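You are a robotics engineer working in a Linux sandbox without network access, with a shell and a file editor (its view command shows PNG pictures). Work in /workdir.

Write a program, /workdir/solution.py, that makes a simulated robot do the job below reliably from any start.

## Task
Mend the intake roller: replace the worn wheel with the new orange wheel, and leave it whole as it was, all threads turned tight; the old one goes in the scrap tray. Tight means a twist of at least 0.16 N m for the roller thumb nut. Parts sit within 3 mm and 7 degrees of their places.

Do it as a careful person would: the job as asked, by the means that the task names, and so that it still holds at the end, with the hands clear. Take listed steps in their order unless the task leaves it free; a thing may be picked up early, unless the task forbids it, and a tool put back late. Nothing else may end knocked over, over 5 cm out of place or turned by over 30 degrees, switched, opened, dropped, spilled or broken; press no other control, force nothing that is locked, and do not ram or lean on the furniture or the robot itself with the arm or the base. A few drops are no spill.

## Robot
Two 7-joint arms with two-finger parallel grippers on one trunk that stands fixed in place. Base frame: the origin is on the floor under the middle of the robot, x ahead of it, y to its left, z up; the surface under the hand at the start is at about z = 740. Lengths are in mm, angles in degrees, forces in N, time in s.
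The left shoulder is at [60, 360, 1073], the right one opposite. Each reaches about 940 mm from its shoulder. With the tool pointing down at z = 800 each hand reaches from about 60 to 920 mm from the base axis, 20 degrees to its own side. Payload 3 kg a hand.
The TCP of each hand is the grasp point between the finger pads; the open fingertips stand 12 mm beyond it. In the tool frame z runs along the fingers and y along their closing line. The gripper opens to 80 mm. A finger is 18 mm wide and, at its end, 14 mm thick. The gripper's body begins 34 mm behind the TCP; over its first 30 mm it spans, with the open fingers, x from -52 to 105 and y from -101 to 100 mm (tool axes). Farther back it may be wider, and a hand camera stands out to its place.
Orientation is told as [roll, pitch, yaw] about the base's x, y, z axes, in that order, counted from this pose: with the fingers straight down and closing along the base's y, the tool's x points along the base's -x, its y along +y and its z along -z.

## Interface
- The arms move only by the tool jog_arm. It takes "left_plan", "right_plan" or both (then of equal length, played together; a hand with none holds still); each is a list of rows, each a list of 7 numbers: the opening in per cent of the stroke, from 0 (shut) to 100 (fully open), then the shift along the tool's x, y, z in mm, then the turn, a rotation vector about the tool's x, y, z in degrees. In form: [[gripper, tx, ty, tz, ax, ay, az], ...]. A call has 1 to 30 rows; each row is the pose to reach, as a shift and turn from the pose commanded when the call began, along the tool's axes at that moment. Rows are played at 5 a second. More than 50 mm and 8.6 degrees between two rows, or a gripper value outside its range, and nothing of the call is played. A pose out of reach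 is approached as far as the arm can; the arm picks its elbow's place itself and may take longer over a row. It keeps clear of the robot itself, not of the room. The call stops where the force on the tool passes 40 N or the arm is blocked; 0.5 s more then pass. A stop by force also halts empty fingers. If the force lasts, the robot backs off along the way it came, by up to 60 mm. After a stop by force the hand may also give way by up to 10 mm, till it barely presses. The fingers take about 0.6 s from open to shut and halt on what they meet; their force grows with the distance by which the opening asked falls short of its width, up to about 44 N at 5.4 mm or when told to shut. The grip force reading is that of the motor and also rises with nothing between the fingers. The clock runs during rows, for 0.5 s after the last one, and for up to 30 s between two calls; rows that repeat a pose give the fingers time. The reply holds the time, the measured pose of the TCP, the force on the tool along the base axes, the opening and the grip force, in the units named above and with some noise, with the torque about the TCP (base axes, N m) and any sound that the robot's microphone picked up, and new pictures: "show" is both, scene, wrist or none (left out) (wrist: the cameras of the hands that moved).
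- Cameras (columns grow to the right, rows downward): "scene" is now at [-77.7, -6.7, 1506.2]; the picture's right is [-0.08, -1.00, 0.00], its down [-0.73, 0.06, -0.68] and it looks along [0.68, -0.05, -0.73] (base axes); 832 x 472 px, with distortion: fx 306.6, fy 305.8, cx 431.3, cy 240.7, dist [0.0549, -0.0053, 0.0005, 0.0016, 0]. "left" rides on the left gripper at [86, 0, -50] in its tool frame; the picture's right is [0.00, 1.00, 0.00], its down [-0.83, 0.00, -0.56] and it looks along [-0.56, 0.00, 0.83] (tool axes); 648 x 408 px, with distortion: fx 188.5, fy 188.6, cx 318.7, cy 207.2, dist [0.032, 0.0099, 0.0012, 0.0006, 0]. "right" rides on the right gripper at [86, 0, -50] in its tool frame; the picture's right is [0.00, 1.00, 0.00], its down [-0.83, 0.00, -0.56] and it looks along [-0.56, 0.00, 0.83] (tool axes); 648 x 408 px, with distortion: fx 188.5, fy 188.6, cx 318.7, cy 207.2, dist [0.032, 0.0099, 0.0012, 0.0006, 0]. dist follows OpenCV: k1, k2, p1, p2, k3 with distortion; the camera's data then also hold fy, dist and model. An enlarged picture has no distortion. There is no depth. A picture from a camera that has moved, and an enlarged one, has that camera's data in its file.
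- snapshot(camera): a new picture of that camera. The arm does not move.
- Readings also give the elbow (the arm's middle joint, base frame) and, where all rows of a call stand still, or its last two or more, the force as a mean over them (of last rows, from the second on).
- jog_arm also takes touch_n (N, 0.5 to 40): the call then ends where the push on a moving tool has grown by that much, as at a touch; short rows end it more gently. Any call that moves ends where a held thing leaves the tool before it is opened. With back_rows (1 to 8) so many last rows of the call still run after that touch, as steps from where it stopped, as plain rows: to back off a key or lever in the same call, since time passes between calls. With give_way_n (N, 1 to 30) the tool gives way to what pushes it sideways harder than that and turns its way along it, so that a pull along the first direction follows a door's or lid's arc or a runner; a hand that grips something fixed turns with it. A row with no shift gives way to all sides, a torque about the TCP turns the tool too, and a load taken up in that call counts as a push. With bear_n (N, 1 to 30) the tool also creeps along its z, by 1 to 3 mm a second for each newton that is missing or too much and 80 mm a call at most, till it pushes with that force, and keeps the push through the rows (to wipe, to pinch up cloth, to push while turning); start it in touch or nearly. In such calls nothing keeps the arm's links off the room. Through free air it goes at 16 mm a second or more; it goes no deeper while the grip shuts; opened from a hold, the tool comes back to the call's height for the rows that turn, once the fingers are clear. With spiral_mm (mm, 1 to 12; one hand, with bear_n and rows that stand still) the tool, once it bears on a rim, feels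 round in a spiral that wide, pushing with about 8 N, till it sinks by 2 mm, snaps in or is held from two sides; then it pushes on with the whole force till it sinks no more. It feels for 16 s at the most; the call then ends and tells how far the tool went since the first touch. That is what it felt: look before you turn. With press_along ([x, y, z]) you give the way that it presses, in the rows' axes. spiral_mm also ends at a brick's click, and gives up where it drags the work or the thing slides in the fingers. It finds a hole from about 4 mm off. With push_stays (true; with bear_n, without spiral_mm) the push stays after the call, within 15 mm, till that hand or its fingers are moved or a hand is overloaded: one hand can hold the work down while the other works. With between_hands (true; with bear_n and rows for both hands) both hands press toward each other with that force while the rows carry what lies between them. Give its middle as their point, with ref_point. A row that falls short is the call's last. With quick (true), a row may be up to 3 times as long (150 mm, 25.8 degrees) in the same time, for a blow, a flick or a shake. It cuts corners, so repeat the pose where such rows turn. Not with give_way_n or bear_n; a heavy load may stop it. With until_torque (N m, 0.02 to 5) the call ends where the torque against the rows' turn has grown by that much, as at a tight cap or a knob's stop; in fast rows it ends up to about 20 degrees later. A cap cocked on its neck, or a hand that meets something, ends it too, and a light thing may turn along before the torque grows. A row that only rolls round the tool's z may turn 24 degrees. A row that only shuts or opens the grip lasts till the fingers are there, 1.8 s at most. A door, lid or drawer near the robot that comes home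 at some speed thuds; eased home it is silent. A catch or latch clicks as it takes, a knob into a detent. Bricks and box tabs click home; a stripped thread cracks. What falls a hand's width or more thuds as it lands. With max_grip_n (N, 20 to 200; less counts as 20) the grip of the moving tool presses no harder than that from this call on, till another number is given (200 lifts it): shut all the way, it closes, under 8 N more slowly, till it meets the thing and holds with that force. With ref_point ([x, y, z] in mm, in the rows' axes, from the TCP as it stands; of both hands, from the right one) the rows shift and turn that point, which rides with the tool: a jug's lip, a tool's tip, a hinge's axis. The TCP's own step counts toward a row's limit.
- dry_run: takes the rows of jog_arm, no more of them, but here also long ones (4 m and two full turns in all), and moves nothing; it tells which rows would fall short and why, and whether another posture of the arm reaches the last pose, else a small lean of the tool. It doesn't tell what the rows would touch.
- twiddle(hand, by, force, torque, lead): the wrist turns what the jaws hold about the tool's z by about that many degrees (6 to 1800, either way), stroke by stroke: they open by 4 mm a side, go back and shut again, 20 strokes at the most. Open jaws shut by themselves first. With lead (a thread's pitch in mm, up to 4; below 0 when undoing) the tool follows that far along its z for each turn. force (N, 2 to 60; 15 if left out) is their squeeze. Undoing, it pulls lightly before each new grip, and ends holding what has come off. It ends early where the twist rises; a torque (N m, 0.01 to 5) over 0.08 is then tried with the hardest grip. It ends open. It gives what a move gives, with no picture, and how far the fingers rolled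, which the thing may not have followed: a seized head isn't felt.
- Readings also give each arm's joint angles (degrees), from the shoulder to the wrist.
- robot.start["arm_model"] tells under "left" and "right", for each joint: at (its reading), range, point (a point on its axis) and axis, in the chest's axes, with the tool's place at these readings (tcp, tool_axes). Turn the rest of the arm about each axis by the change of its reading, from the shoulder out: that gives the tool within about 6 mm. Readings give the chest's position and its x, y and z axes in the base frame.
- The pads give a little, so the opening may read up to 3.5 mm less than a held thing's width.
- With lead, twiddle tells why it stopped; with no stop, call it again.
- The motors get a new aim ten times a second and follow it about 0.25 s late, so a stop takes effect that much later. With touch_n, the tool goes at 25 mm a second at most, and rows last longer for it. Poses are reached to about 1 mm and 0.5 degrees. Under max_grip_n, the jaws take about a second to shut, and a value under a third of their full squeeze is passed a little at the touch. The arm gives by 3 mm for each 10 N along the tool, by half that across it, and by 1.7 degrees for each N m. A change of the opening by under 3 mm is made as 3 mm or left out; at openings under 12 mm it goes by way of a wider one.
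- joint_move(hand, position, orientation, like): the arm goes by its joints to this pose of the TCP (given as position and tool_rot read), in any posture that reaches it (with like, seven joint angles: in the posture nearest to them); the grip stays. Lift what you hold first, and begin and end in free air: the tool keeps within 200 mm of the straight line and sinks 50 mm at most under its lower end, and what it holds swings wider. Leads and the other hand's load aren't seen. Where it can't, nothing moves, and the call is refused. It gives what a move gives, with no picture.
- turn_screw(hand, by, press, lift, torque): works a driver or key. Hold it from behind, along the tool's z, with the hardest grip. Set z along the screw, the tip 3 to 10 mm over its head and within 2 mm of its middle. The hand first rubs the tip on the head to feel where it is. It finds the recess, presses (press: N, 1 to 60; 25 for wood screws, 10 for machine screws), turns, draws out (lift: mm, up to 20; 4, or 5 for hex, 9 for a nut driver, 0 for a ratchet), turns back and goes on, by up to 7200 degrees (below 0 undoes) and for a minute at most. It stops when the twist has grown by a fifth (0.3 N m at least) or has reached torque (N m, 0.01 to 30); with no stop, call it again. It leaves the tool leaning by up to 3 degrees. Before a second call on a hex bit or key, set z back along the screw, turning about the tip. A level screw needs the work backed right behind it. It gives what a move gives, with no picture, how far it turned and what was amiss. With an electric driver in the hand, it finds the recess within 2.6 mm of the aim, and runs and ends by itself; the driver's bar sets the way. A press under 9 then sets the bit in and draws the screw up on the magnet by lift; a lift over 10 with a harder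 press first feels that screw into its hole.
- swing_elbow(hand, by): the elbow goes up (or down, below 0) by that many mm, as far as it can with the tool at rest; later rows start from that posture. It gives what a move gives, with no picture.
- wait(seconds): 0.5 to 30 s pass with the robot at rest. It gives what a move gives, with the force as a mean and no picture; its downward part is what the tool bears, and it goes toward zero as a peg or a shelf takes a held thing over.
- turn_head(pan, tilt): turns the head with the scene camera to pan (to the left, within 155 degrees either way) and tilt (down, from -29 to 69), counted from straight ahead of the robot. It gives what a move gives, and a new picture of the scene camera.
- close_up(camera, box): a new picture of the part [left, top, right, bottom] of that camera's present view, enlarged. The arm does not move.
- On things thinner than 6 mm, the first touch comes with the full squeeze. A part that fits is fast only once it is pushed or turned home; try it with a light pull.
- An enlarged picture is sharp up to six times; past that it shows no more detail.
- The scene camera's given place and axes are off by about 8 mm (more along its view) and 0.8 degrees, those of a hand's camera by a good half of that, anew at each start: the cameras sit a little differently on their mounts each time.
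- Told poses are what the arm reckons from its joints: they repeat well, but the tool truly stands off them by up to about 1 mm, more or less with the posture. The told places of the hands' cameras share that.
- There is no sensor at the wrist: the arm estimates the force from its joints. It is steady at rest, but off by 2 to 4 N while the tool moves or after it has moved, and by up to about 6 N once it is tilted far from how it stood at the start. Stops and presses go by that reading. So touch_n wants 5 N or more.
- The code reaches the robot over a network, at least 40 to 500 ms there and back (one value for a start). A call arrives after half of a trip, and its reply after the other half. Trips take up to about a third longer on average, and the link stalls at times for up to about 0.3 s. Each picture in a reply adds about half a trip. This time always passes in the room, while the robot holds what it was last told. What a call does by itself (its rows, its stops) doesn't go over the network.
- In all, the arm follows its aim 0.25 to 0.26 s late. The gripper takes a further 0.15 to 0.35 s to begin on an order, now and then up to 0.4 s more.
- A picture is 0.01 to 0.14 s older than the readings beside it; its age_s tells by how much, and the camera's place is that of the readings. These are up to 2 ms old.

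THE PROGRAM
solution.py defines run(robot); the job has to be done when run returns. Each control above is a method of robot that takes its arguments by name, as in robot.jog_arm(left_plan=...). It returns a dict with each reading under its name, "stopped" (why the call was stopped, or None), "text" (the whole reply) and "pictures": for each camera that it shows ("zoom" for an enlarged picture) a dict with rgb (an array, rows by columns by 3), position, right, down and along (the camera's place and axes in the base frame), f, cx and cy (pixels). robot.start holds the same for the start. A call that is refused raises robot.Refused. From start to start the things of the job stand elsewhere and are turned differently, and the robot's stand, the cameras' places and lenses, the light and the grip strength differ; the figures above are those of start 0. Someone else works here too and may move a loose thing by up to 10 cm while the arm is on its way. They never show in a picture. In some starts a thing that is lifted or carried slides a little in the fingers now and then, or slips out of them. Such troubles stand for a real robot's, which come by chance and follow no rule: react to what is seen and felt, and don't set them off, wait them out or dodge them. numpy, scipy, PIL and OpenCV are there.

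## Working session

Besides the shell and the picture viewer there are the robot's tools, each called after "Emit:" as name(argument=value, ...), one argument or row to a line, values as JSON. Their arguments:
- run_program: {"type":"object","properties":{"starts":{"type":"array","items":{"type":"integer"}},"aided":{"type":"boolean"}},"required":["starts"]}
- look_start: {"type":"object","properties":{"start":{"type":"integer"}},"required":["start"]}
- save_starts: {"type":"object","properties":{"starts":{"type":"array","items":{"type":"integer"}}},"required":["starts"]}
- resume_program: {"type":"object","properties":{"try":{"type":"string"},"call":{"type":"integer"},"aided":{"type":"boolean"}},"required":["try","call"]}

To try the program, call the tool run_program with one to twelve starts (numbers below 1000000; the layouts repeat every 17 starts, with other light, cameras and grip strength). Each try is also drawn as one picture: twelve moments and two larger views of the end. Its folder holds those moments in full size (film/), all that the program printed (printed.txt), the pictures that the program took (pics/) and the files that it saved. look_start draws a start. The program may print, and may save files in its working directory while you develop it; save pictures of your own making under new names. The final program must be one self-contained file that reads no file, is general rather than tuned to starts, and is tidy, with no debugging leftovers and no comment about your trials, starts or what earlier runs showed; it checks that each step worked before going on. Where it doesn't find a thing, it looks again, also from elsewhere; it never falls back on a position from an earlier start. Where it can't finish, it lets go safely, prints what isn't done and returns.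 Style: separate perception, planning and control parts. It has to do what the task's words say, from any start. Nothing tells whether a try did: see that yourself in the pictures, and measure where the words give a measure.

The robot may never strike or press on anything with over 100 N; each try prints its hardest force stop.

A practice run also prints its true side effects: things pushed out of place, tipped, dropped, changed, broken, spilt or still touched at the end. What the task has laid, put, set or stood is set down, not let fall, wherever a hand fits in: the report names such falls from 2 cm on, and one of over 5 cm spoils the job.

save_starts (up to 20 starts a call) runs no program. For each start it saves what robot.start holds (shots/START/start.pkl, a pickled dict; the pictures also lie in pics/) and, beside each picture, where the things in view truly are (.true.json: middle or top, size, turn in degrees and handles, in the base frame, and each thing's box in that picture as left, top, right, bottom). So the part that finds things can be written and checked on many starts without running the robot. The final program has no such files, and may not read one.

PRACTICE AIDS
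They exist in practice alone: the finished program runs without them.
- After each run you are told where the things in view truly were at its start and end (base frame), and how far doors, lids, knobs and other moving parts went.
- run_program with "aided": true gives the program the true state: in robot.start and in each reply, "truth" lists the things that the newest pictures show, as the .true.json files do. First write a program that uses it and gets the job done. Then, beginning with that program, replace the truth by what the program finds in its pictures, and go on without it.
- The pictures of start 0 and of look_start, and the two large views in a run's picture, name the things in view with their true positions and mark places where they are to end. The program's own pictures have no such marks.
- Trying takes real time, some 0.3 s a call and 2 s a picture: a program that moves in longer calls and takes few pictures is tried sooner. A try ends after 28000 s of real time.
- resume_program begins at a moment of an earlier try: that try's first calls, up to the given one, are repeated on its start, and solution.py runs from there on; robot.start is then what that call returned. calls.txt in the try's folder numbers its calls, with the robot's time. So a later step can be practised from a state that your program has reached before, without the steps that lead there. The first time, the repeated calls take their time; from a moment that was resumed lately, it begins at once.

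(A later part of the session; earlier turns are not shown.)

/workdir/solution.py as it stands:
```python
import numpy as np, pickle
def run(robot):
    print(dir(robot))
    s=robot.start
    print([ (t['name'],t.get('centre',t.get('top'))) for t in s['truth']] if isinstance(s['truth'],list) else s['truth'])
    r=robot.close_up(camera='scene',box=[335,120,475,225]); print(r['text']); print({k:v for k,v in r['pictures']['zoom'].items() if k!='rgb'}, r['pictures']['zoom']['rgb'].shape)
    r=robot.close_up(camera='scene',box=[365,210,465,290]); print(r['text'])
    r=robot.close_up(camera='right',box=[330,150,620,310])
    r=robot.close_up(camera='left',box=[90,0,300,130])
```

View /workdir/runs/003_start0/film.png

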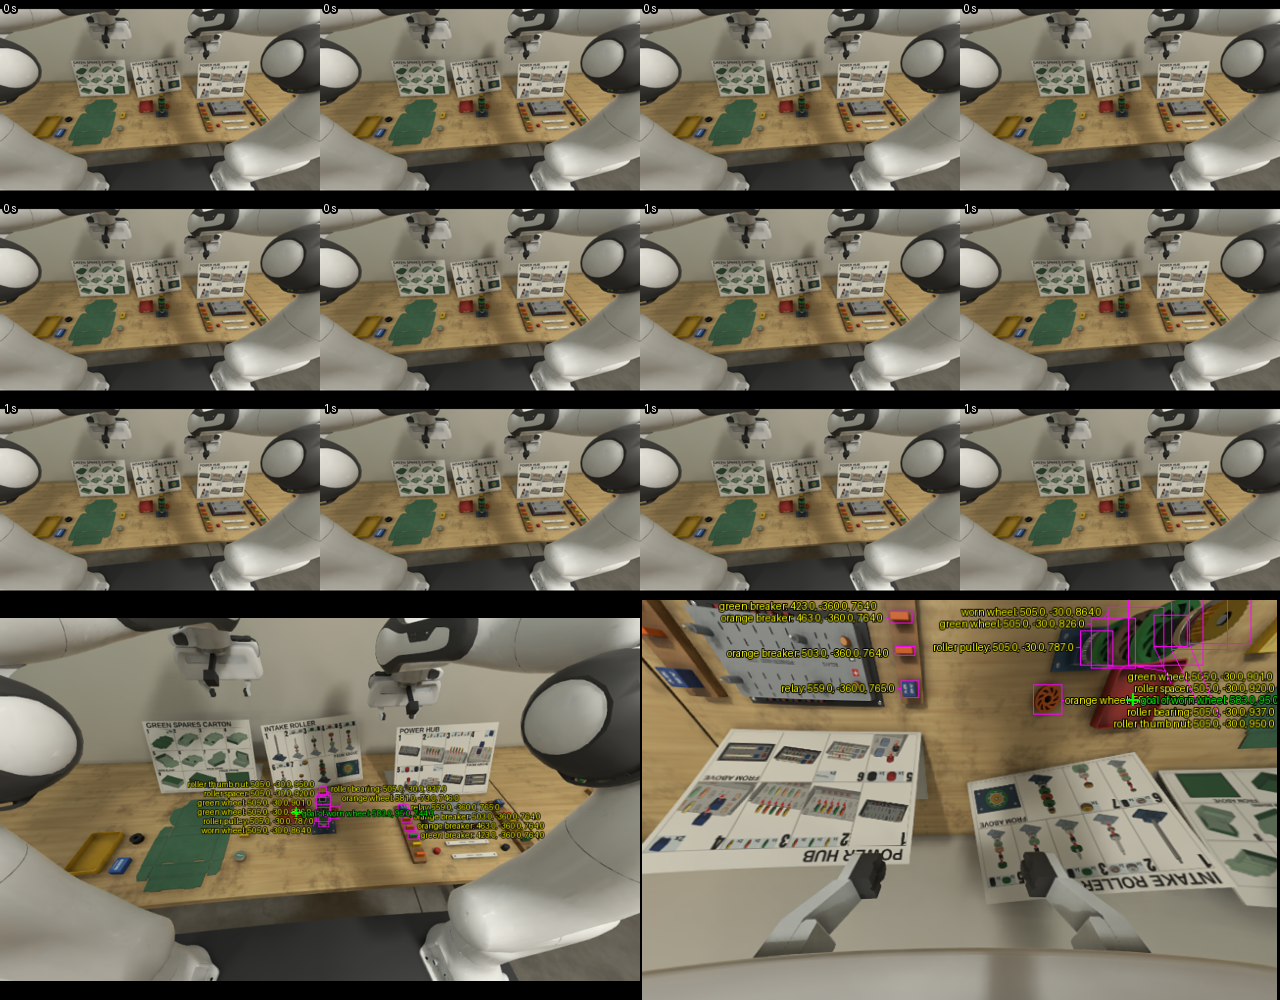

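View /workdir/runs/003_start0/pics/001_zoom.png

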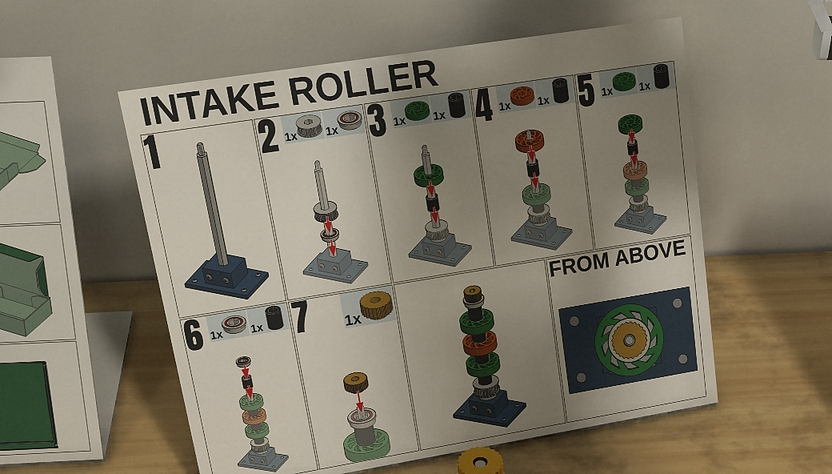

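View /workdir/runs/003_start0/pics/002_zoom.png

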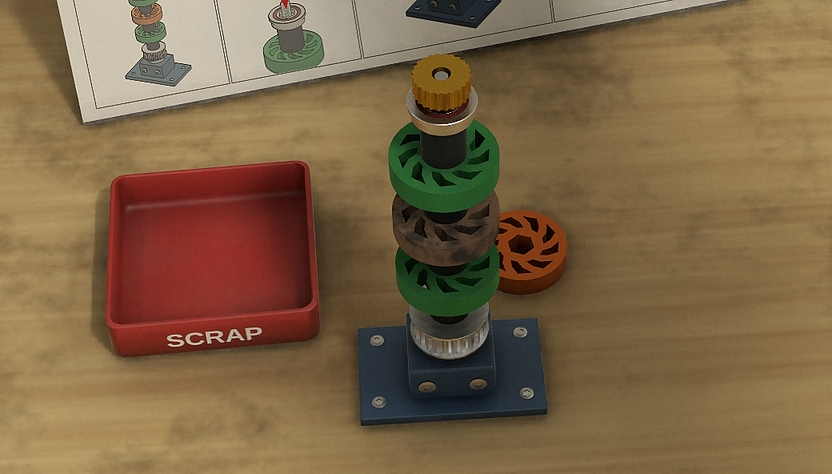

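View /workdir/runs/003_start0/pics/004_zoom.png

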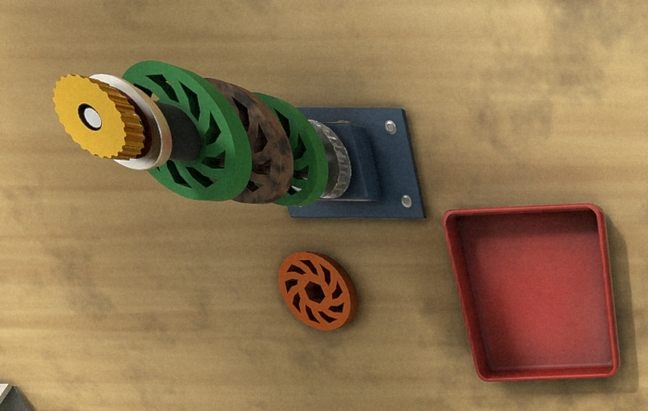

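```bash
cd /workdir; mkdir -p dev; cat > dev/lib0.py <<'E'
import numpy as np, pickle, time
from scipy.spatial.transform import Rotation as Rot
np.set_printoptions(precision=2, suppress=True, linewidth=160)
DOWN = np.diag([-1.0, 1.0, -1.0])
def rot_of(rpy): return Rot.from_euler('xyz', rpy, degrees=True).as_matrix() @ DOWN
def rpy_of(R):
    import warnings
    with warnings.catch_warnings():
        warnings.simplefilter('ignore')
        return Rot.from_matrix(R @ DOWN).as_euler('xyz', degrees=True)
def Rz(a): return Rot.from_euler('z', a, degrees=True).as_matrix()
def Ry(a): return Rot.from_euler('y', a, degrees=True).as_matrix()
def tool(head, tilt):
    """camera side faces heading; fingers lean toward heading by tilt"""
    return Rz(head) @ Ry(-tilt) @ np.diag([1.0, -1.0, -1.0])
class Bot:
    def __init__(s, robot):
        s.r = robot; s.last = robot.start; s.cmd = {}; s.grip = {}; s.n = 0
        for h in ('left','right'):
            s.cmd[h] = s.pose(h); s.grip[h] = min(100, s.last[h+'_opening']/0.8)
    def pose(s, h): return np.array(s.last[h+'_position']), rot_of(s.last[h+'_tool_rot'])
    def note(s, r, h, tag='', full=False):
        s.n += 1
        if 't' in r and h+'_position' in r: s.last = r
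        if full: print('   TEXT', ' | '.join(l for l in r['text'].split('\n') if not l.startswith(('left_','right_','chest','head','t:'))))
        l = s.last
        print(f"[{s.n}] {tag} t={l['t']} {h} p={l[h+'_position']} r={l[h+'_tool_rot']} F={l[h+'_wrist_force']} M={l[h+'_moment']} o={l[h+'_opening']} g={l[h+'_gripper_force']} stop={r.get('stopped')}")
        return r
    def move(s, h, p=None, R=None, grip=None, step=40, ang=8, hold=0, tag='move', full=False, **kw):
        p0, R0 = s.cmd[h]
        p = p0 if p is None else np.array(p, float); R = R0 if R is None else R
        if grip is not None: s.grip[h] = grip
        rv = Rot.from_matrix(R0.T @ R).as_rotvec(degrees=True)
        n = max(1, int(np.ceil(max(np.linalg.norm(p-p0)/step, np.linalg.norm(rv)/ang))))
        poses = [(p0+(p-p0)*k/n, R0 @ Rot.from_rotvec(rv*k/n, degrees=True).as_matrix()) for k in range(1, n+1)]
        poses += [poses[-1]]*hold
        while poses:
            part, poses = poses[:30], poses[30:]
            p0, R0 = s.cmd[h]
            rows = [[float(s.grip[h]), *map(float, R0.T@(q-p0)), *map(float, Rot.from_matrix(R0.T@Q).as_rotvec(degrees=True))] for q, Q in part]
            r = s.note(s.r.jog_arm(**{h+'_plan': rows}, **kw), h, tag, full)
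            if r['stopped'] or any(k in kw for k in ('bear_n','give_way_n')):
                s.cmd[h] = s.pose(h); return r
            s.cmd[h] = part[-1]
        return r
    def jmove(s, h, p, R, like=None):
        kw = {} if like is None else {'like': list(map(float, like))}
        r = s.note(s.r.joint_move(hand=h, position=list(map(float,p)), orientation=list(map(float,rpy_of(R))), **kw), h, 'jmove', True)
        print('    q', r[h+'_joint angles'])
        s.cmd[h] = s.pose(h); return r
    def zoom_at(s, h, P, half, cam=None):
        """close-up of hand camera about base point P, half-width in mm"""
        p, R = s.pose(h)
        c = p + R@np.array([86,0,-50.]); A = R@np.array([[0,1,0],[-0.827,0,-0.5625],[-0.5625,0,0.827]]).T
        v = A.T@(np.array(P,float)-c); x = v[:2]/v[2]; r2 = x@x
        u = x*(1+0.032*r2+0.0099*r2*r2)*188.5+[318.7,207.2]; w = half/v[2]*188.5
        box = [int(max(0,u[0]-w*1.59)), int(max(0,u[1]-w)), int(min(648,u[0]+w*1.59)), int(min(408,u[1]+w))]
        r = s.r.close_up(camera=h, box=box); s.n += 1; print(f'[{s.n}] zoom', box, r['text'])
        return r['pictures']['zoom']
def truth(r, name):
    return [t for t in r['truth'] if t['name']==name]
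def show_truth(r):
    print('   TRUTH', '; '.join(f"{t['name']} {t.get('centre')} y{t.get('yaw')} t{t.get('tilt')}" for t in r.get('truth',[]) if any(w in t['name'] for w in ('wheel','spacer','bearing','nut'))))
E
cat > dev/e1.py <<'E'
def run(robot):
    b = Bot(robot)
    X = np.array([505., -30])
    # look at the hands
    r = robot.close_up(camera='scene', box=[440,40,620,150]); b.n+=1
    b.move('left', [505,330,1200], DOWN)
    b.move('right', [*X, 1020], DOWN)
    b.jmove('left', [505, 230, 1000], tool(-90, 90))
    r = robot.snapshot(camera='left'); b.n+=1
    b.zoom_at('left', [*X,1050], 120)
    b.move('right', [*X, 950], grip=60, step=20)
    b.zoom_at('right', [*X,950], 30)
    b.zoom_at('left', [*X,990], 120)
    for i in range(4):
        r = b.note(robot.twiddle(hand='right', by=-1080, force=20, torque=0.5, lead=-1.0), 'right', 'twiddle', True)
        r2 = robot.snapshot(camera='left'); b.n+=1; show_truth(r2)
        if r['right_opening'] < 27: break
    b.cmd['right'] = b.pose('right')
E
cat > build.sh <<'E'
#!/bin/bash
cat "$@" > /workdir/solution.py
E
chmod +x build.sh; ./build.sh dev/lib0.py dev/e1.py
```

```text
(no output)
```

Emit:
run_program(
  starts=[0],
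  aided=true,
)

```text
start 0: the program ran to its end; ended at 262 s after 17 calls; force stops 0; side effects: none; picture: runs/004_start0/film.png
truly, at the start (base frame, mm): roller pulley middle [505.0, -30.0, 787.0], turned -90.0 degrees; green wheel middle [505.0, -30.0, 826.0], turned -90.0 degrees; orange wheel middle [581.0, -73.0, 746.0], turned -171.0 degrees; roller spacer middle [505.0, -30.0, 882.0], turned -90.0 degrees; green wheel middle [505.0, -30.0, 901.0], turned -90.0 degrees; roller spacer middle [505.0, -30.0, 920.0], turned -90.0 degrees; roller bearing middle [505.0, -30.0, 937.0], turned -90.0 degrees; roller thumb nut middle [505.0, -30.0, 950.0], turned -90.0 degrees; worn wheel middle [505.0, -30.0, 864.0], turned -90.0 degrees; rol scrap top [583.0, 95.0, 744.0], turned -88.0 degrees; relay middle [559.0, -360.0, 765.0], turned 0.0 degrees; orange breaker middle [503.0, -360.0, 764.0], turned 0.0 degrees; orange breaker middle [463.0, -360.0, 764.0], turned 0.0 degrees; green breaker middle [423.0, -360.0, 764.0], turned 0.0 degrees; breaker holder middle [455.0, -360.0, 749.0], turned 0.0 degrees; power hub leaflet middle [744.0, -560.0, 873.0], turned -90.0 degrees
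truly, at the end (base frame, mm): roller pulley middle [505.0, -30.0, 787.0], turned -90.0 degrees; roller spacer middle [505.0, -30.0, 807.0], turned -90.0 degrees; green wheel middle [505.0, -30.0, 826.0], turned -90.0 degrees; roller spacer middle [505.0, -30.0, 845.0], turned -90.0 degrees; orange wheel middle [581.0, -73.0, 746.0], turned -171.0 degrees; roller spacer middle [505.0, -30.0, 882.0], turned -90.0 degrees; green wheel middle [505.0, -30.0, 901.0], turned -90.0 degrees; roller spacer middle [505.0, -30.0, 920.0], turned -90.0 degrees; roller bearing middle [505.0, -30.0, 937.0], turned -90.0 degrees; roller thumb nut middle [505.0, -30.0, 958.0], turned 93.0 degrees; worn wheel middle [505.0, -30.0, 863.0], turned -90.0 degrees; rol scrap top [583.0, 95.0, 744.0], turned -88.0 degrees; fuse pack middle [505.0, 275.0, 749.0], turned -4.0 degrees; scrap tray middle [583.0, 95.0, 754.0], turned -88.0 degrees; shim tin middle [395.0, 275.0, 749.0], turned -102.0 degrees; green spares carton right back ear middle [533.0, 357.0, 741.0], turned to 0.0 degrees (shut 90.0, open 0.0)
truly, parts that move: green spares carton right back ear turns from 90 (shut) to 0 (open) degrees: 0 at the start, 0 to 0 on the way, 0 at the end; green spares carton right side turns from 90 (shut) to 0 (open) degrees: 0 at the start, 0 to 0 on the way, 0 at the end; green spares carton right lid wing turns from 90 (shut) to 0 (open) degrees: 0 at the start, 0 to 0 on the way, 0 at the end
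it turns too hard, or the strokes slip, at about 0.48 N m
   TRUTH roller spacer [505.0, -30.0, 807.0] y-90.0 t0; green wheel [505.0, -30.0, 826.0] y-90.0 t0; roller spacer [505.0, -30.0, 845.0] y-90.0 t0; orange wheel [581.0, -73.0, 746.0] y-171.0 t0; roller spacer [505.0, -30.0, 882.0] y-90.0 t0; green wheel [505.0, -30.0, 901.0] y-90.0 t0; roller spacer [505.0, -30.0, 920.0] y-90.0 t0; roller bearing [505.0, -30.0, 937.0] y-93.0 t0; roller thumb nut [505.0, -30.0, 950.0] y-90.0 t0; worn wheel [505.0, -30.0, 863.0] y-90.0 t0
   TEXT fingers rolled: -630.0 | strokes: 6
[12] twiddle t=109.9 right p=[504.5, -29.9, 955.1] r=[-0.1, 0.4, -75.1] F=[0.7, -0.3, -0.3] M=[0.11, -0.13, 0.07] o=47.0 g=0.1 stop=None
   TRUTH roller spacer [505.0, -30.0, 807.0] y-90.0 t0; green wheel [505.0, -30.0, 826.0] y-90.0 t0; roller spacer [505.0, -30.0, 845.0] y-90.0 t0; orange wheel [581.0, -73.0, 746.0] y-171.0 t0; roller spacer [505.0, -30.0, 882.0] y-90.0 t0; green wheel [505.0, -30.0, 901.0] y-90.0 t0; roller spacer [505.0, -30.0, 920.0] y-90.0 t0; roller bearing [505.0, -30.0, 937.0] y-90.0 t0; roller thumb nut [505.0, -30.0, 952.0] y114.0 t0; worn wheel [505.0, -30.0, 863.0] y-90.0 t0
   TEXT fingers rolled: -880.0 | strokes: 6
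[14] twiddle t=185.9 right p=[504.5, -29.9, 958.2] r=[0.1, -0.2, -94.4] F=[1.0, -0.2, -1.2] M=[0.09, -0.04, -0.06] o=39.0 g=0.1 stop=None
   TRUTH roller spacer [505.0, -30.0, 807.0] y-90.0 t0; green wheel [505.0, -30.0, 826.0] y-90.0 t0; roller spacer [505.0, -30.0, 845.0] y-90.0 t0; orange wheel [581.0, -73.0, 746.0] y-171.0 t0; roller spacer [505.0, -30.0, 882.0] y-90.0 t0; green wheel [505.0, -30.0, 901.0] y-90.0 t0; roller spacer [505.0, -30.0, 920.0] y-90.0 t0; roller bearing [505.0, -30.0, 937.0] y-90.0 t0; roller thumb nut [505.0, -30.0, 955.0] y-86.0 t0; worn wheel [505.0, -30.0, 863.0] y-90.0 t0
   TEXT fingers rolled: -900.0 | strokes: 6
[16] twiddle t=261.9 right p=[504.2, -29.9, 962.5] r=[0.6, 0.3, -94.5] F=[0.2, -1.7, -0.9] M=[0.33, -0.08, 0.03] o=39.0 g=0.0 stop=None
   TRUTH roller spacer [505.0, -30.0, 807.0] y-90.0 t0; green wheel [505.0, -30.0, 826.0] y-90.0 t0; roller spacer [505.0, -30.0, 845.0] y-90.0 t0; orange wheel [581.0, -73.0, 746.0] y-171.0 t0; roller spacer [505.0, -30.0, 882.0] y-90.0 t0; green wheel [505.0, -30.0, 901.0] y-90.0 t0; roller spacer [505.0, -30.0, 920.0] y-90.0 t0; roller bearing [505.0, -30.0, 937.0] y-90.0 t0; roller thumb nut [505.0, -30.0, 958.0] y93.0 t0; worn wheel [505.0, -30.0, 863.0] y-90.0 t0
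```

```bash
cd /workdir; head -24 runs/004_start0/printed.txt | cut -c1-330; cat runs/004_start0/calls.txt; ls runs/004_start0/pics/*.png
```

```text
[2] move t=1.8 left p=[505.3, 330.0, 1199.6] r=[-0.1, -0.1, 0.0] F=[-0.3, 1.2, -1.2] M=[0.02, -0.07, 0.0] o=80.0 g=0.2 stop=None
[3] move t=4.1 right p=[505.1, -29.9, 1020.3] r=[-0.1, 0.0, -0.1] F=[1.6, -0.5, 0.7] M=[0.09, 0.05, 0.11] o=80.0 g=0.1 stop=None
   TEXT 
[4] jmove t=6.8 left p=[504.9, 229.8, 1000.0] r=[-66.8, 90.0, 23.1] F=[0.5, 2.0, -2.4] M=[-0.27, -0.01, -0.01] o=80.0 g=0.1 stop=None
    q [-28.2, 11.9, 17.8, 138.4, 78.7, 92.4, 30.2]
[6] zoom [188, 25, 448, 189] 2.53 times; it has an f, cx and cy of its own
[7] move t=8.6 right p=[505.1, -29.5, 950.0] r=[0.0, 0.0, -0.1] F=[1.8, -1.5, 0.5] M=[0.15, 0.05, 0.11] o=48.0 g=0.1 stop=None
[8] zoom [217, 235, 417, 361] 3.28 times; it has an f, cx and cy of its own
[9] zoom [202, 76, 434, 222] 2.83 times; it has an f, cx and cy of its own
   TEXT fingers rolled: -325.0 | strokes: 4 | stopped: it turns too hard, or the strokes slip, at about 0.48 N m
[10] twiddle t=43.1 right p=[504.1, -29.8, 951.5] r=[-0.1, 0.2, 170.1] F=[1.2, -0.5, 0.0] M=[0.17, 0.1, 0.06] o=48.0 g=0.1 stop=it turns too hard, or the strokes slip, at about 0.48 N m
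   TRUTH roller spacer [505.0, -30.0, 807.0] y-90.0 t0; green wheel [505.0, -30.0, 826.0] y-90.0 t0; roller spacer [505.0, -30.0, 845.0] y-90.0 t0; orange wheel [581.0, -73.0, 746.0] y-171.0 t0; roller spacer [505.0, -30.0, 882.0] y-90.0 t0; green wheel [505.0, -30.0, 901.0] y-90.0 t0; roller spacer [505.0, -30.0, 920.0] y-90.0 
   TEXT fingers rolled: -630.0 | strokes: 6
[12] twiddle t=109.9 right p=[504.5, -29.9, 955.1] r=[-0.1, 0.4, -75.1] F=[0.7, -0.3, -0.3] M=[0.11, -0.13, 0.07] o=47.0 g=0.1 stop=None
   TRUTH roller spacer [505.0, -30.0, 807.0] y-90.0 t0; green wheel [505.0, -30.0, 826.0] y-90.0 t0; roller spacer [505.0, -30.0, 845.0] y-90.0 t0; orange wheel [581.0, -73.0, 746.0] y-171.0 t0; roller spacer [505.0, -30.0, 882.0] y-90.0 t0; green wheel [505.0, -30.0, 901.0] y-90.0 t0; roller spacer [505.0, -30.0, 920.0] y-90.0 
   TEXT fingers rolled: -880.0 | strokes: 6
[14] twiddle t=185.9 right p=[504.5, -29.9, 958.2] r=[0.1, -0.2, -94.4] F=[1.0, -0.2, -1.2] M=[0.09, -0.04, -0.06] o=39.0 g=0.1 stop=None
   TRUTH roller spacer [505.0, -30.0, 807.0] y-90.0 t0; green wheel [505.0, -30.0, 826.0] y-90.0 t0; roller spacer [505.0, -30.0, 845.0] y-90.0 t0; orange wheel [581.0, -73.0, 746.0] y-171.0 t0; roller spacer [505.0, -30.0, 882.0] y-90.0 t0; green wheel [505.0, -30.0, 901.0] y-90.0 t0; roller spacer [505.0, -30.0, 920.0] y-90.0 
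   TEXT fingers rolled: -900.0 | strokes: 6
[16] twiddle t=261.9 right p=[504.2, -29.9, 962.5] r=[0.6, 0.3, -94.5] F=[0.2, -1.7, -0.9] M=[0.33, -0.08, 0.03] o=39.0 g=0.0 stop=None
   TRUTH roller spacer [505.0, -30.0, 807.0] y-90.0 t0; green wheel [505.0, -30.0, 826.0] y-90.0 t0; roller spacer [505.0, -30.0, 845.0] y-90.0 t0; orange wheel [581.0, -73.0, 746.0] y-171.0 t0; roller spacer [505.0, -30.0, 882.0] y-90.0 t0; green wheel [505.0, -30.0, 901.0] y-90.0 t0; roller spacer [505.0, -30.0, 920.0] y-90.0 
1 0.1 s close_up
2 1.8 s jog_arm
3 4.1 s jog_arm
4 6.8 s joint_move
5 6.9 s snapshot
6 7.1 s close_up
7 8.6 s jog_arm
8 8.7 s close_up
9 8.9 s close_up
10 43.1 s twiddle
11 43.3 s snapshot
12 109.9 s twiddle
13 110.0 s snapshot
14 185.9 s twiddle
15 186.1 s snapshot
16 261.9 s twiddle
17 262.0 s snapshot
runs/004_start0/pics/000_left.png
runs/004_start0/pics/000_right.png
runs/004_start0/pics/000_scene.png
runs/004_start0/pics/001_zoom.png
runs/004_start0/pics/006_left.png
runs/004_start0/pics/007_zoom.png
runs/004_start0/pics/009_zoom.png
runs/004_start0/pics/010_zoom.png
runs/004_start0/pics/013_left.png
runs/004_start0/pics/016_left.png
runs/004_start0/pics/019_left.png
runs/004_start0/pics/022_left.png
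```

View /workdir/runs/004_start0/pics/007_zoom.png

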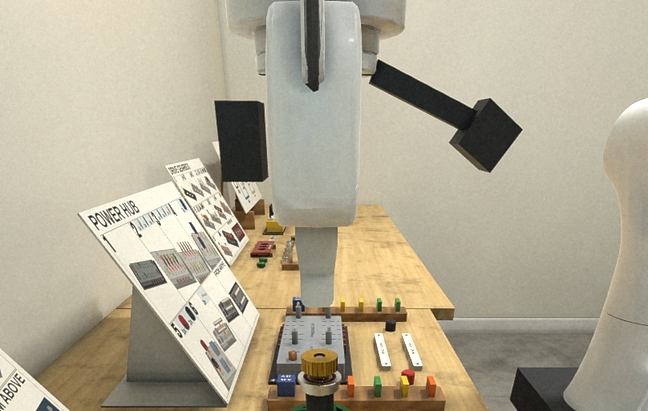

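View /workdir/runs/004_start0/pics/009_zoom.png

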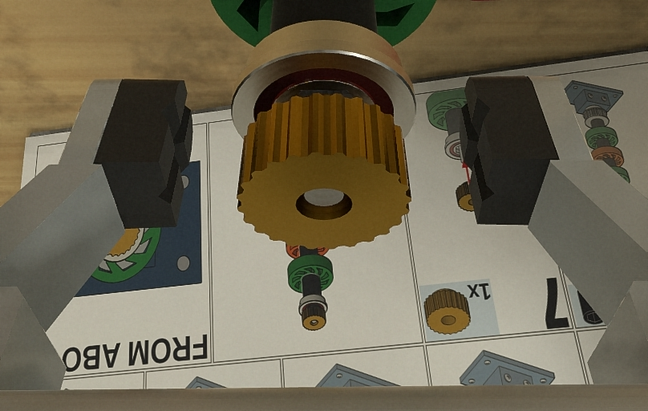

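View /workdir/runs/004_start0/pics/022_left.png

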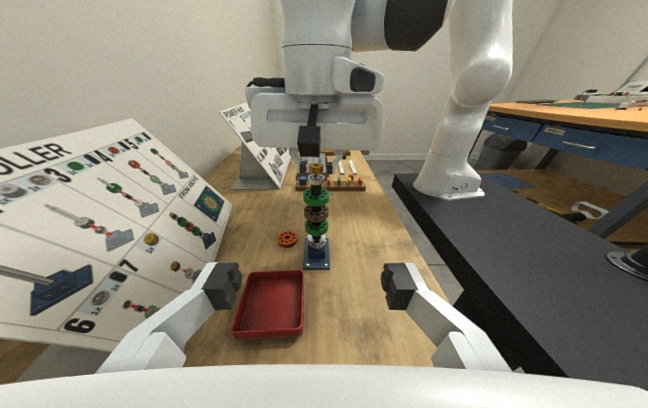

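View /workdir/runs/004_start0/film.png

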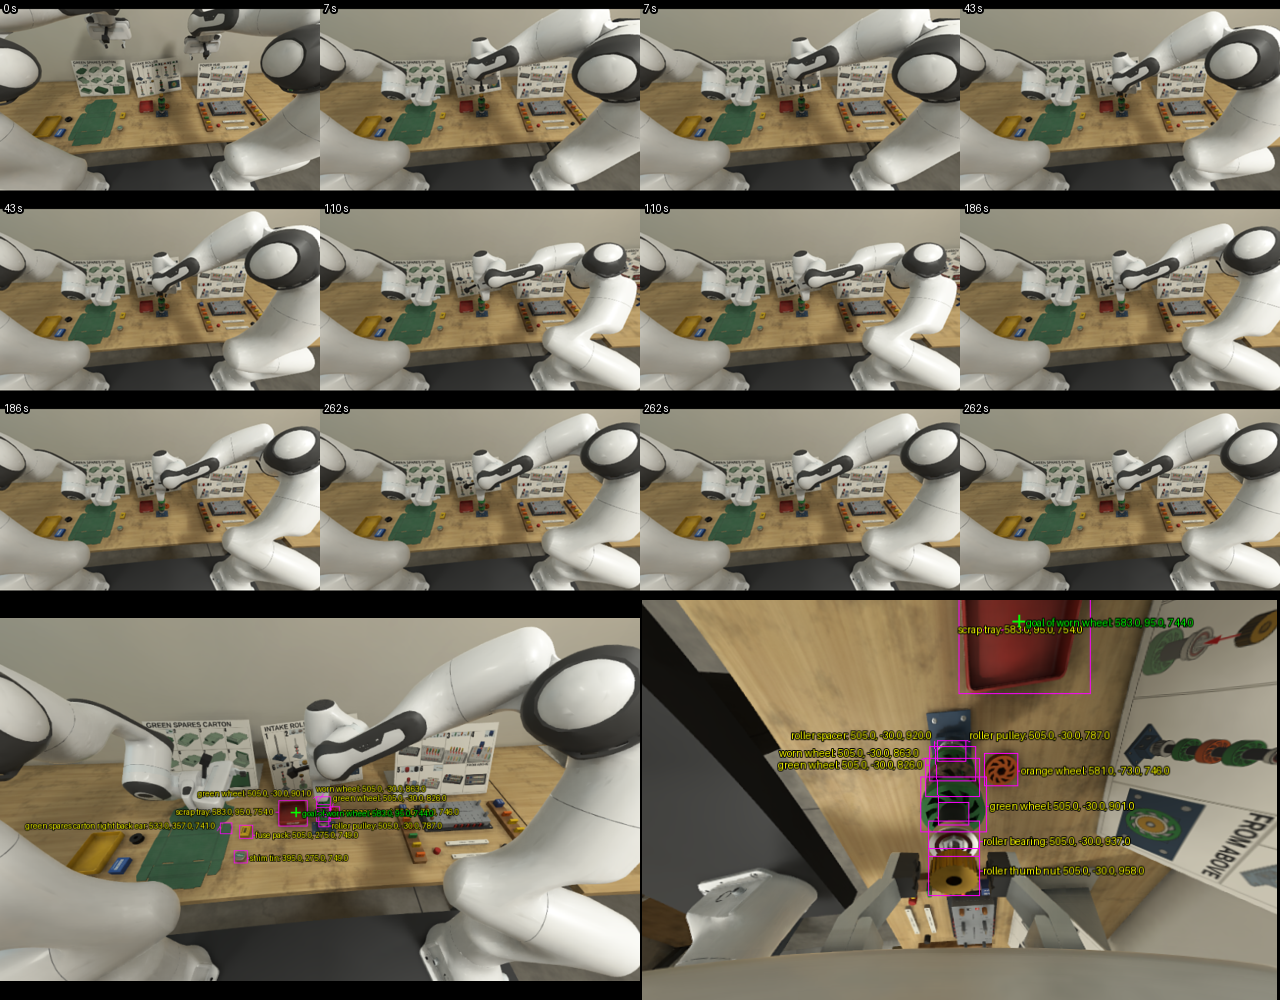

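```bash
cd /workdir; cat > dev/e2.py <<'E'
def run(robot):
    b = Bot(robot)
    X = np.array([505., -30])
    b.move('left', [505,330,1200], DOWN)
    b.move('right', [*X, 1020], DOWN)
    b.jmove('left', [505, 150, 930], tool(-90, 90))
    b.move('right', [*X, 956], grip=50, step=20)
    for i in range(4):
        r = b.note(robot.twiddle(hand='right', by=-1800, force=20, torque=0.5, lead=-1.25), 'right', 'twiddle', True)
        r2 = robot.snapshot(camera='left'); b.n+=1; show_truth(r2)
        if r['right_opening'] < 27: break
    b.cmd['right'] = b.pose('right'); b.grip['right']=0
    b.zoom_at('left', [*X,955], 30)
    p,R = b.pose('right')
    b.move('right', p+[0,0,30], step=10)
    b.zoom_at('left', [*X,955], 30)
    b.zoom_at('right', [*X,955], 30)
    b.zoom_at('left', [*X,860], 60)
E
./build.sh dev/lib0.py dev/e2.py
```

```text
(no output)
```

Emit:
run_program(
  starts=[0],
  aided=true,
)

```text
start 0: the program ran to its end; ended at 232 s after 15 calls; force stops 0; side effects: rol nut is still touched; picture: runs/005_start0/film.png
truly, at the start (base frame, mm): roller pulley middle [505.0, -30.0, 787.0], turned -90.0 degrees; green wheel middle [505.0, -30.0, 826.0], turned -90.0 degrees; orange wheel middle [581.0, -73.0, 746.0], turned -171.0 degrees; roller spacer middle [505.0, -30.0, 882.0], turned -90.0 degrees; green wheel middle [505.0, -30.0, 901.0], turned -90.0 degrees; roller spacer middle [505.0, -30.0, 920.0], turned -90.0 degrees; roller bearing middle [505.0, -30.0, 937.0], turned -90.0 degrees; roller thumb nut middle [505.0, -30.0, 950.0], turned -90.0 degrees; worn wheel middle [505.0, -30.0, 864.0], turned -90.0 degrees; rol scrap top [583.0, 95.0, 744.0], turned -88.0 degrees; relay middle [559.0, -360.0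, 765.0], turned 0.0 degrees; orange breaker middle [503.0, -360.0, 764.0], turned 0.0 degrees; orange breaker middle [463.0, -360.0, 764.0], turned 0.0 degrees; green breaker middle [423.0, -360.0, 764.0], turned 0.0 degrees; breaker holder middle [455.0, -360.0, 749.0], turned 0.0 degrees; power hub leaflet middle [744.0, -560.0, 873.0], turned -90.0 degrees
truly, at the end (base frame, mm): roller pulley middle [505.0, -30.0, 787.0], turned -90.0 degrees; roller spacer middle [505.0, -30.0, 807.0], turned -90.0 degrees; green wheel middle [505.0, -30.0, 826.0], turned -90.0 degrees; roller spacer middle [505.0, -30.0, 845.0], turned -90.0 degrees; orange wheel middle [581.0, -73.0, 746.0], turned -171.0 degrees; roller spacer middle [505.0, -30.0, 882.0], turned -90.0 degrees; green wheel middle [505.0, -30.0, 901.0], turned -90.0 degrees; roller spacer middle [505.0, -30.0, 920.0], turned -90.0 degrees; roller bearing middle [505.0, -30.0, 937.0], turned -90.0 degrees; roller thumb nut middle [505.0, -29.0, 993.0], turned -18.0 degrees; worn wheel middle [505.0, -30.0, 864.0], turned -90.0 degrees; rol scrap top [583.0, 95.0, 744.0], turned -88.0 degrees; scrap tray middle [583.0, 95.0, 754.0], turned -88.0 degrees; fuse pack middle [505.0, 275.0, 749.0], turned -4.0 degrees; shim tin middle [395.0, 275.0, 749.0], turned -102.0 degrees; green spares carton right back ear middle [533.0, 357.0, 741.0], turned to 0.0 degrees (shut 90.0, open 0.0)
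truly, parts that move: green spares carton right back ear turns from 90 (shut) to 0 (open) degrees: 0 at the start, 0 to 0 on the way, 0 at the end; green spares carton right side turns from 90 (shut) to 0 (open) degrees: 0 at the start, 0 to 0 on the way, 0 at the end; green spares carton right lid wing turns from 90 (shut) to 0 (open) degrees: 0 at the start, 0 to 0 on the way, 0 at the end
TEXT fingers rolled: -980.0 | strokes: 6
[5] twiddle t=79.0 right p=[504.7, -30.3, 961.2] r=[-0.1, -0.3, -100.6] F=[0.2, -1.1, -0.4] M=[0.23, -0.13, 0.02] o=39.8 g=0.1 stop=None
   TRUTH roller spacer [505.0, -30.0, 807.0] y-90.0 t0; green wheel [505.0, -30.0, 826.0] y-90.0 t0; roller spacer [505.0, -30.0, 845.0] y-90.0 t0; orange wheel [581.0, -73.0, 746.0] y-171.0 t0; roller spacer [505.0, -30.0, 882.0] y-90.0 t0; green wheel [505.0, -30.0, 901.0] y-90.0 t0; roller spacer [505.0, -30.0, 920.0] y-90.0 t0; roller bearing [505.0, -30.0, 937.0] y-90.0 t0; roller thumb nut [505.0, -30.0, 952.0] y8.0 t0; worn wheel [505.0, -30.0, 864.0] y-90.0 t0
   TEXT fingers rolled: -900.0 | strokes: 6
[7] twiddle t=156.4 right p=[504.8, -29.8, 964.3] r=[0.3, 0.2, -106.6] F=[1.6, -0.2, -0.1] M=[0.1, 0.22, 0.03] o=38.8 g=0.0 stop=None
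   TRUTH roller spacer [505.0, -30.0, 807.0] y-90.0 t0; green wheel [505.0, -30.0, 826.0] y-90.0 t0; roller spacer [505.0, -30.0, 845.0] y-90.0 t0; orange wheel [581.0, -73.0, 746.0] y-171.0 t0; roller spacer [505.0, -30.0, 882.0] y-90.0 t0; green wheel [505.0, -30.0, 901.0] y-90.0 t0; roller spacer [505.0, -30.0, 920.0] y-90.0 t0; roller bearing [505.0, -30.0, 937.0] y-90.0 t0; roller thumb nut [505.0, -30.0, 955.0] y-179.0 t0; worn wheel [505.0, -30.0, 864.0] y-90.0 t0
   TEXT fingers rolled: -880.0 | strokes: 6 | stopped: it has come off its thread and is still held
[9] twiddle t=229.6 right p=[504.7, -30.1, 971.8] r=[-0.4, 0.7, -126.4] F=[2.7, -0.4, -1.7] M=[0.14, 0.14, -0.07] o=24.8 g=17.8 stop=it has come off its thread and is still held
   TRUTH roller spacer [505.0, -30.0, 807.0] y-90.0 t0; green wheel [505.0, -30.0, 826.0] y-90.0 t0; roller spacer [505.0, -30.0, 845.0] y-90.0 t0; orange wheel [581.0, -73.0, 746.0] y-171.0 t0; roller spacer [505.0, -30.0, 882.0] y-90.0 t0; green wheel [505.0, -30.0, 901.0] y-90.0 t0; roller spacer [505.0, -30.0, 920.0] y-90.0 t0; roller bearing [505.0, -30.0, 937.0] y-90.0 t0; roller thumb nut [505.0, -29.0, 962.0] y-18.0 t0; worn wheel [505.0, -30.0, 864.0] y-90.0 t0
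[11] zoom [278, 114, 358, 165] 8.12 times; it has an f, cx and cy of its own
[12] move t=231.2 right p=[504.5, -29.9, 1001.9] r=[-0.4, 0.7, -126.4] F=[0.8, 0.3, -1.8] M=[0.04, 0.0, 0.02] o=24.5 g=42.5 stop=None
[13] zoom [278, 114, 358, 165] 8.12 times; it has an f, cx and cy of its own
[14] zoom [249, 188, 389, 275] 4.65 times; it has an f, cx and cy of its own
[15] zoom [253, 165, 383, 247] 5.00 times; it has an f, cx and cy of its own
```

```bash
cd /workdir; d=$(ls -d runs/* | tail -1); grep -v TRUTH $d/printed.txt | cut -c1-250; ls $d/pics/*.png
```

```text
[1] move t=2.4 left p=[505.5, 329.8, 1199.9] r=[0.0, 0.0, 0.0] F=[0.3, 1.3, -1.9] M=[0.05, 0.04, 0.06] o=80.0 g=0.2 stop=None
[2] move t=4.6 right p=[504.2, -29.3, 1020.0] r=[-0.2, 0.0, -0.1] F=[1.3, -0.3, 0.3] M=[-0.01, -0.02, 0.1] o=80.0 g=0.0 stop=None
   TEXT 
[3] jmove t=8.1 left p=[505.2, 149.3, 929.7] r=[12.5, 89.9, 102.4] F=[-0.6, 1.0, -1.8] M=[-0.3, 0.05, 0.01] o=80.0 g=0.2 stop=None
    q [-63.1, 46.5, 64.8, 138.1, 66.4, 54.4, 28.2]
[4] move t=9.6 right p=[505.6, -29.7, 955.8] r=[0.0, 0.1, 0.0] F=[-0.4, -0.2, -1.1] M=[-0.01, -0.06, 0.1] o=40.0 g=0.0 stop=None
   TEXT fingers rolled: -980.0 | strokes: 6
[5] twiddle t=79.0 right p=[504.7, -30.3, 961.2] r=[-0.1, -0.3, -100.6] F=[0.2, -1.1, -0.4] M=[0.23, -0.13, 0.02] o=39.8 g=0.1 stop=None
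   TEXT fingers rolled: -900.0 | strokes: 6
[7] twiddle t=156.4 right p=[504.8, -29.8, 964.3] r=[0.3, 0.2, -106.6] F=[1.6, -0.2, -0.1] M=[0.1, 0.22, 0.03] o=38.8 g=0.0 stop=None
   TEXT fingers rolled: -880.0 | strokes: 6 | stopped: it has come off its thread and is still held
[9] twiddle t=229.6 right p=[504.7, -30.1, 971.8] r=[-0.4, 0.7, -126.4] F=[2.7, -0.4, -1.7] M=[0.14, 0.14, -0.07] o=24.8 g=17.8 stop=it has come off its thread and is still held
[11] zoom [278, 114, 358, 165] 8.12 times; it has an f, cx and cy of its own
[12] move t=231.2 right p=[504.5, -29.9, 1001.9] r=[-0.4, 0.7, -126.4] F=[0.8, 0.3, -1.8] M=[0.04, 0.0, 0.02] o=24.5 g=42.5 stop=None
[13] zoom [278, 114, 358, 165] 8.12 times; it has an f, cx and cy of its own
[14] zoom [249, 188, 389, 275] 4.65 times; it has an f, cx and cy of its own
[15] zoom [253, 165, 383, 247] 5.00 times; it has an f, cx and cy of its own
runs/005_start0/pics/000_left.png
runs/005_start0/pics/000_right.png
runs/005_start0/pics/000_scene.png
runs/005_start0/pics/008_left.png
runs/005_start0/pics/011_left.png
runs/005_start0/pics/014_left.png
runs/005_start0/pics/015_zoom.png
runs/005_start0/pics/017_zoom.png
runs/005_start0/pics/018_zoom.png
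runs/005_start0/pics/019_zoom.png
```

```bash
cd /workdir; cat > mont.py <<'E'
import sys
from PIL import Image
out=sys.argv[1]; cols=int(sys.argv[2]); w=int(sys.argv[3]); fs=sys.argv[4:]
ims=[Image.open(f).convert('RGB') for f in fs]
h=int(w*408/648)
rows=(len(ims)+cols-1)//cols
M=Image.new('RGB',(cols*w,rows*h))
from PIL import ImageDraw
for i,(im,f) in enumerate(zip(ims,fs)):
    im=im.copy(); s=min(w/im.width,h/im.height); im=im.resize((int(im.width*s),int(im.height*s)),Image.LANCZOS)
    ImageDraw.Draw(im).text((3,3),f.split('/')[-1][:-4],fill=(255,255,0))
    M.paste(im,((i%cols)*w,(i//cols)*h))
M.save(out)
E
python3 mont.py view/m.png 2 648 runs/005_start0/pics/01[5789]_zoom.png
```

```text
(no output)
```

View /workdir/view/m.png

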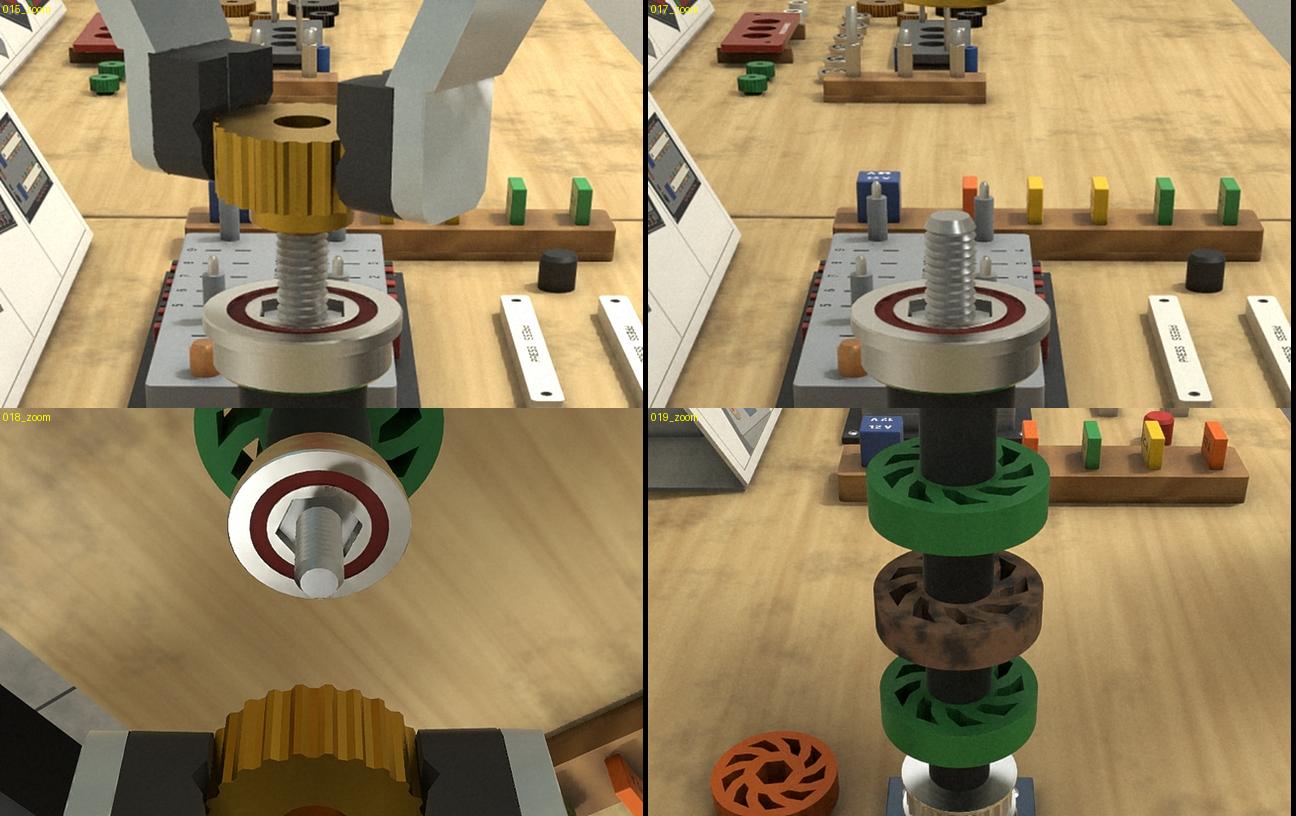

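```bash
cd /workdir; cat > dev/e3.py <<'E'
def run(robot):
    b = Bot(robot); b.grip['right']=0
    X = np.array([505., -30])
    R = tool(180,0)
    b.move('right', [420,-130,1000], R)
    b.move('right', [420,-130,775])
    b.move('right', [420,-130,750], step=5, touch_n=6)
    b.move('right', grip=55, hold=1)
    b.move('right', [420,-130,1000])
    b.move('right', [*X,1000])
    b.move('right', [*X,940], step=20)
    b.move('right', grip=0, max_grip_n=25)
    b.zoom_at('left', [*X,940], 30)
    b.move('right', [*X,990], step=5)
    b.zoom_at('left', [*X,945], 30)
    b.zoom_at('right', [*X,945], 20)
    b.move('right', [420,-190,1000], R)
    b.move('right', [420,-190,775])
    b.move('right', [420,-190,745], step=5, touch_n=6)
    b.move('right', grip=55, hold=1)
    b.move('right', [420,-190,1000])
    b.move('right', [*X,1000])
    b.move('right', [*X,929], step=20)
    b.move('right', grip=0)
    b.move('right', [*X,990], step=5)
    b.zoom_at('left', [*X,930], 40)
    b.move('right', [490,-190,1000], R)
    b.move('right', [490,-190,785])
    b.move('right', [490,-190,750], step=5, touch_n=6)
    b.move('right', grip=55, hold=1)
    b.move('right', [490,-190,850])
    b.zoom_at('right', [455,-170,750], 70)
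    b.move('right', [490,-250,1100])
    b.move('left', [505,50,901], tool(-90,90))
    b.move('left', [*X,901], step=20)
    r=b.zoom_at('left', [*X,920], 45)
    b.move('left', grip=0, max_grip_n=25)
    b.move('left', [*X,921], step=4)
    r=robot.snapshot(camera='left'); b.n+=1; show_truth(r)
    b.move('left', grip=100, hold=2)
    r=robot.snapshot(camera='left'); b.n+=1; show_truth(r)
E
./build.sh dev/lib0.py dev/e3.py
```

```text
(no output)
```

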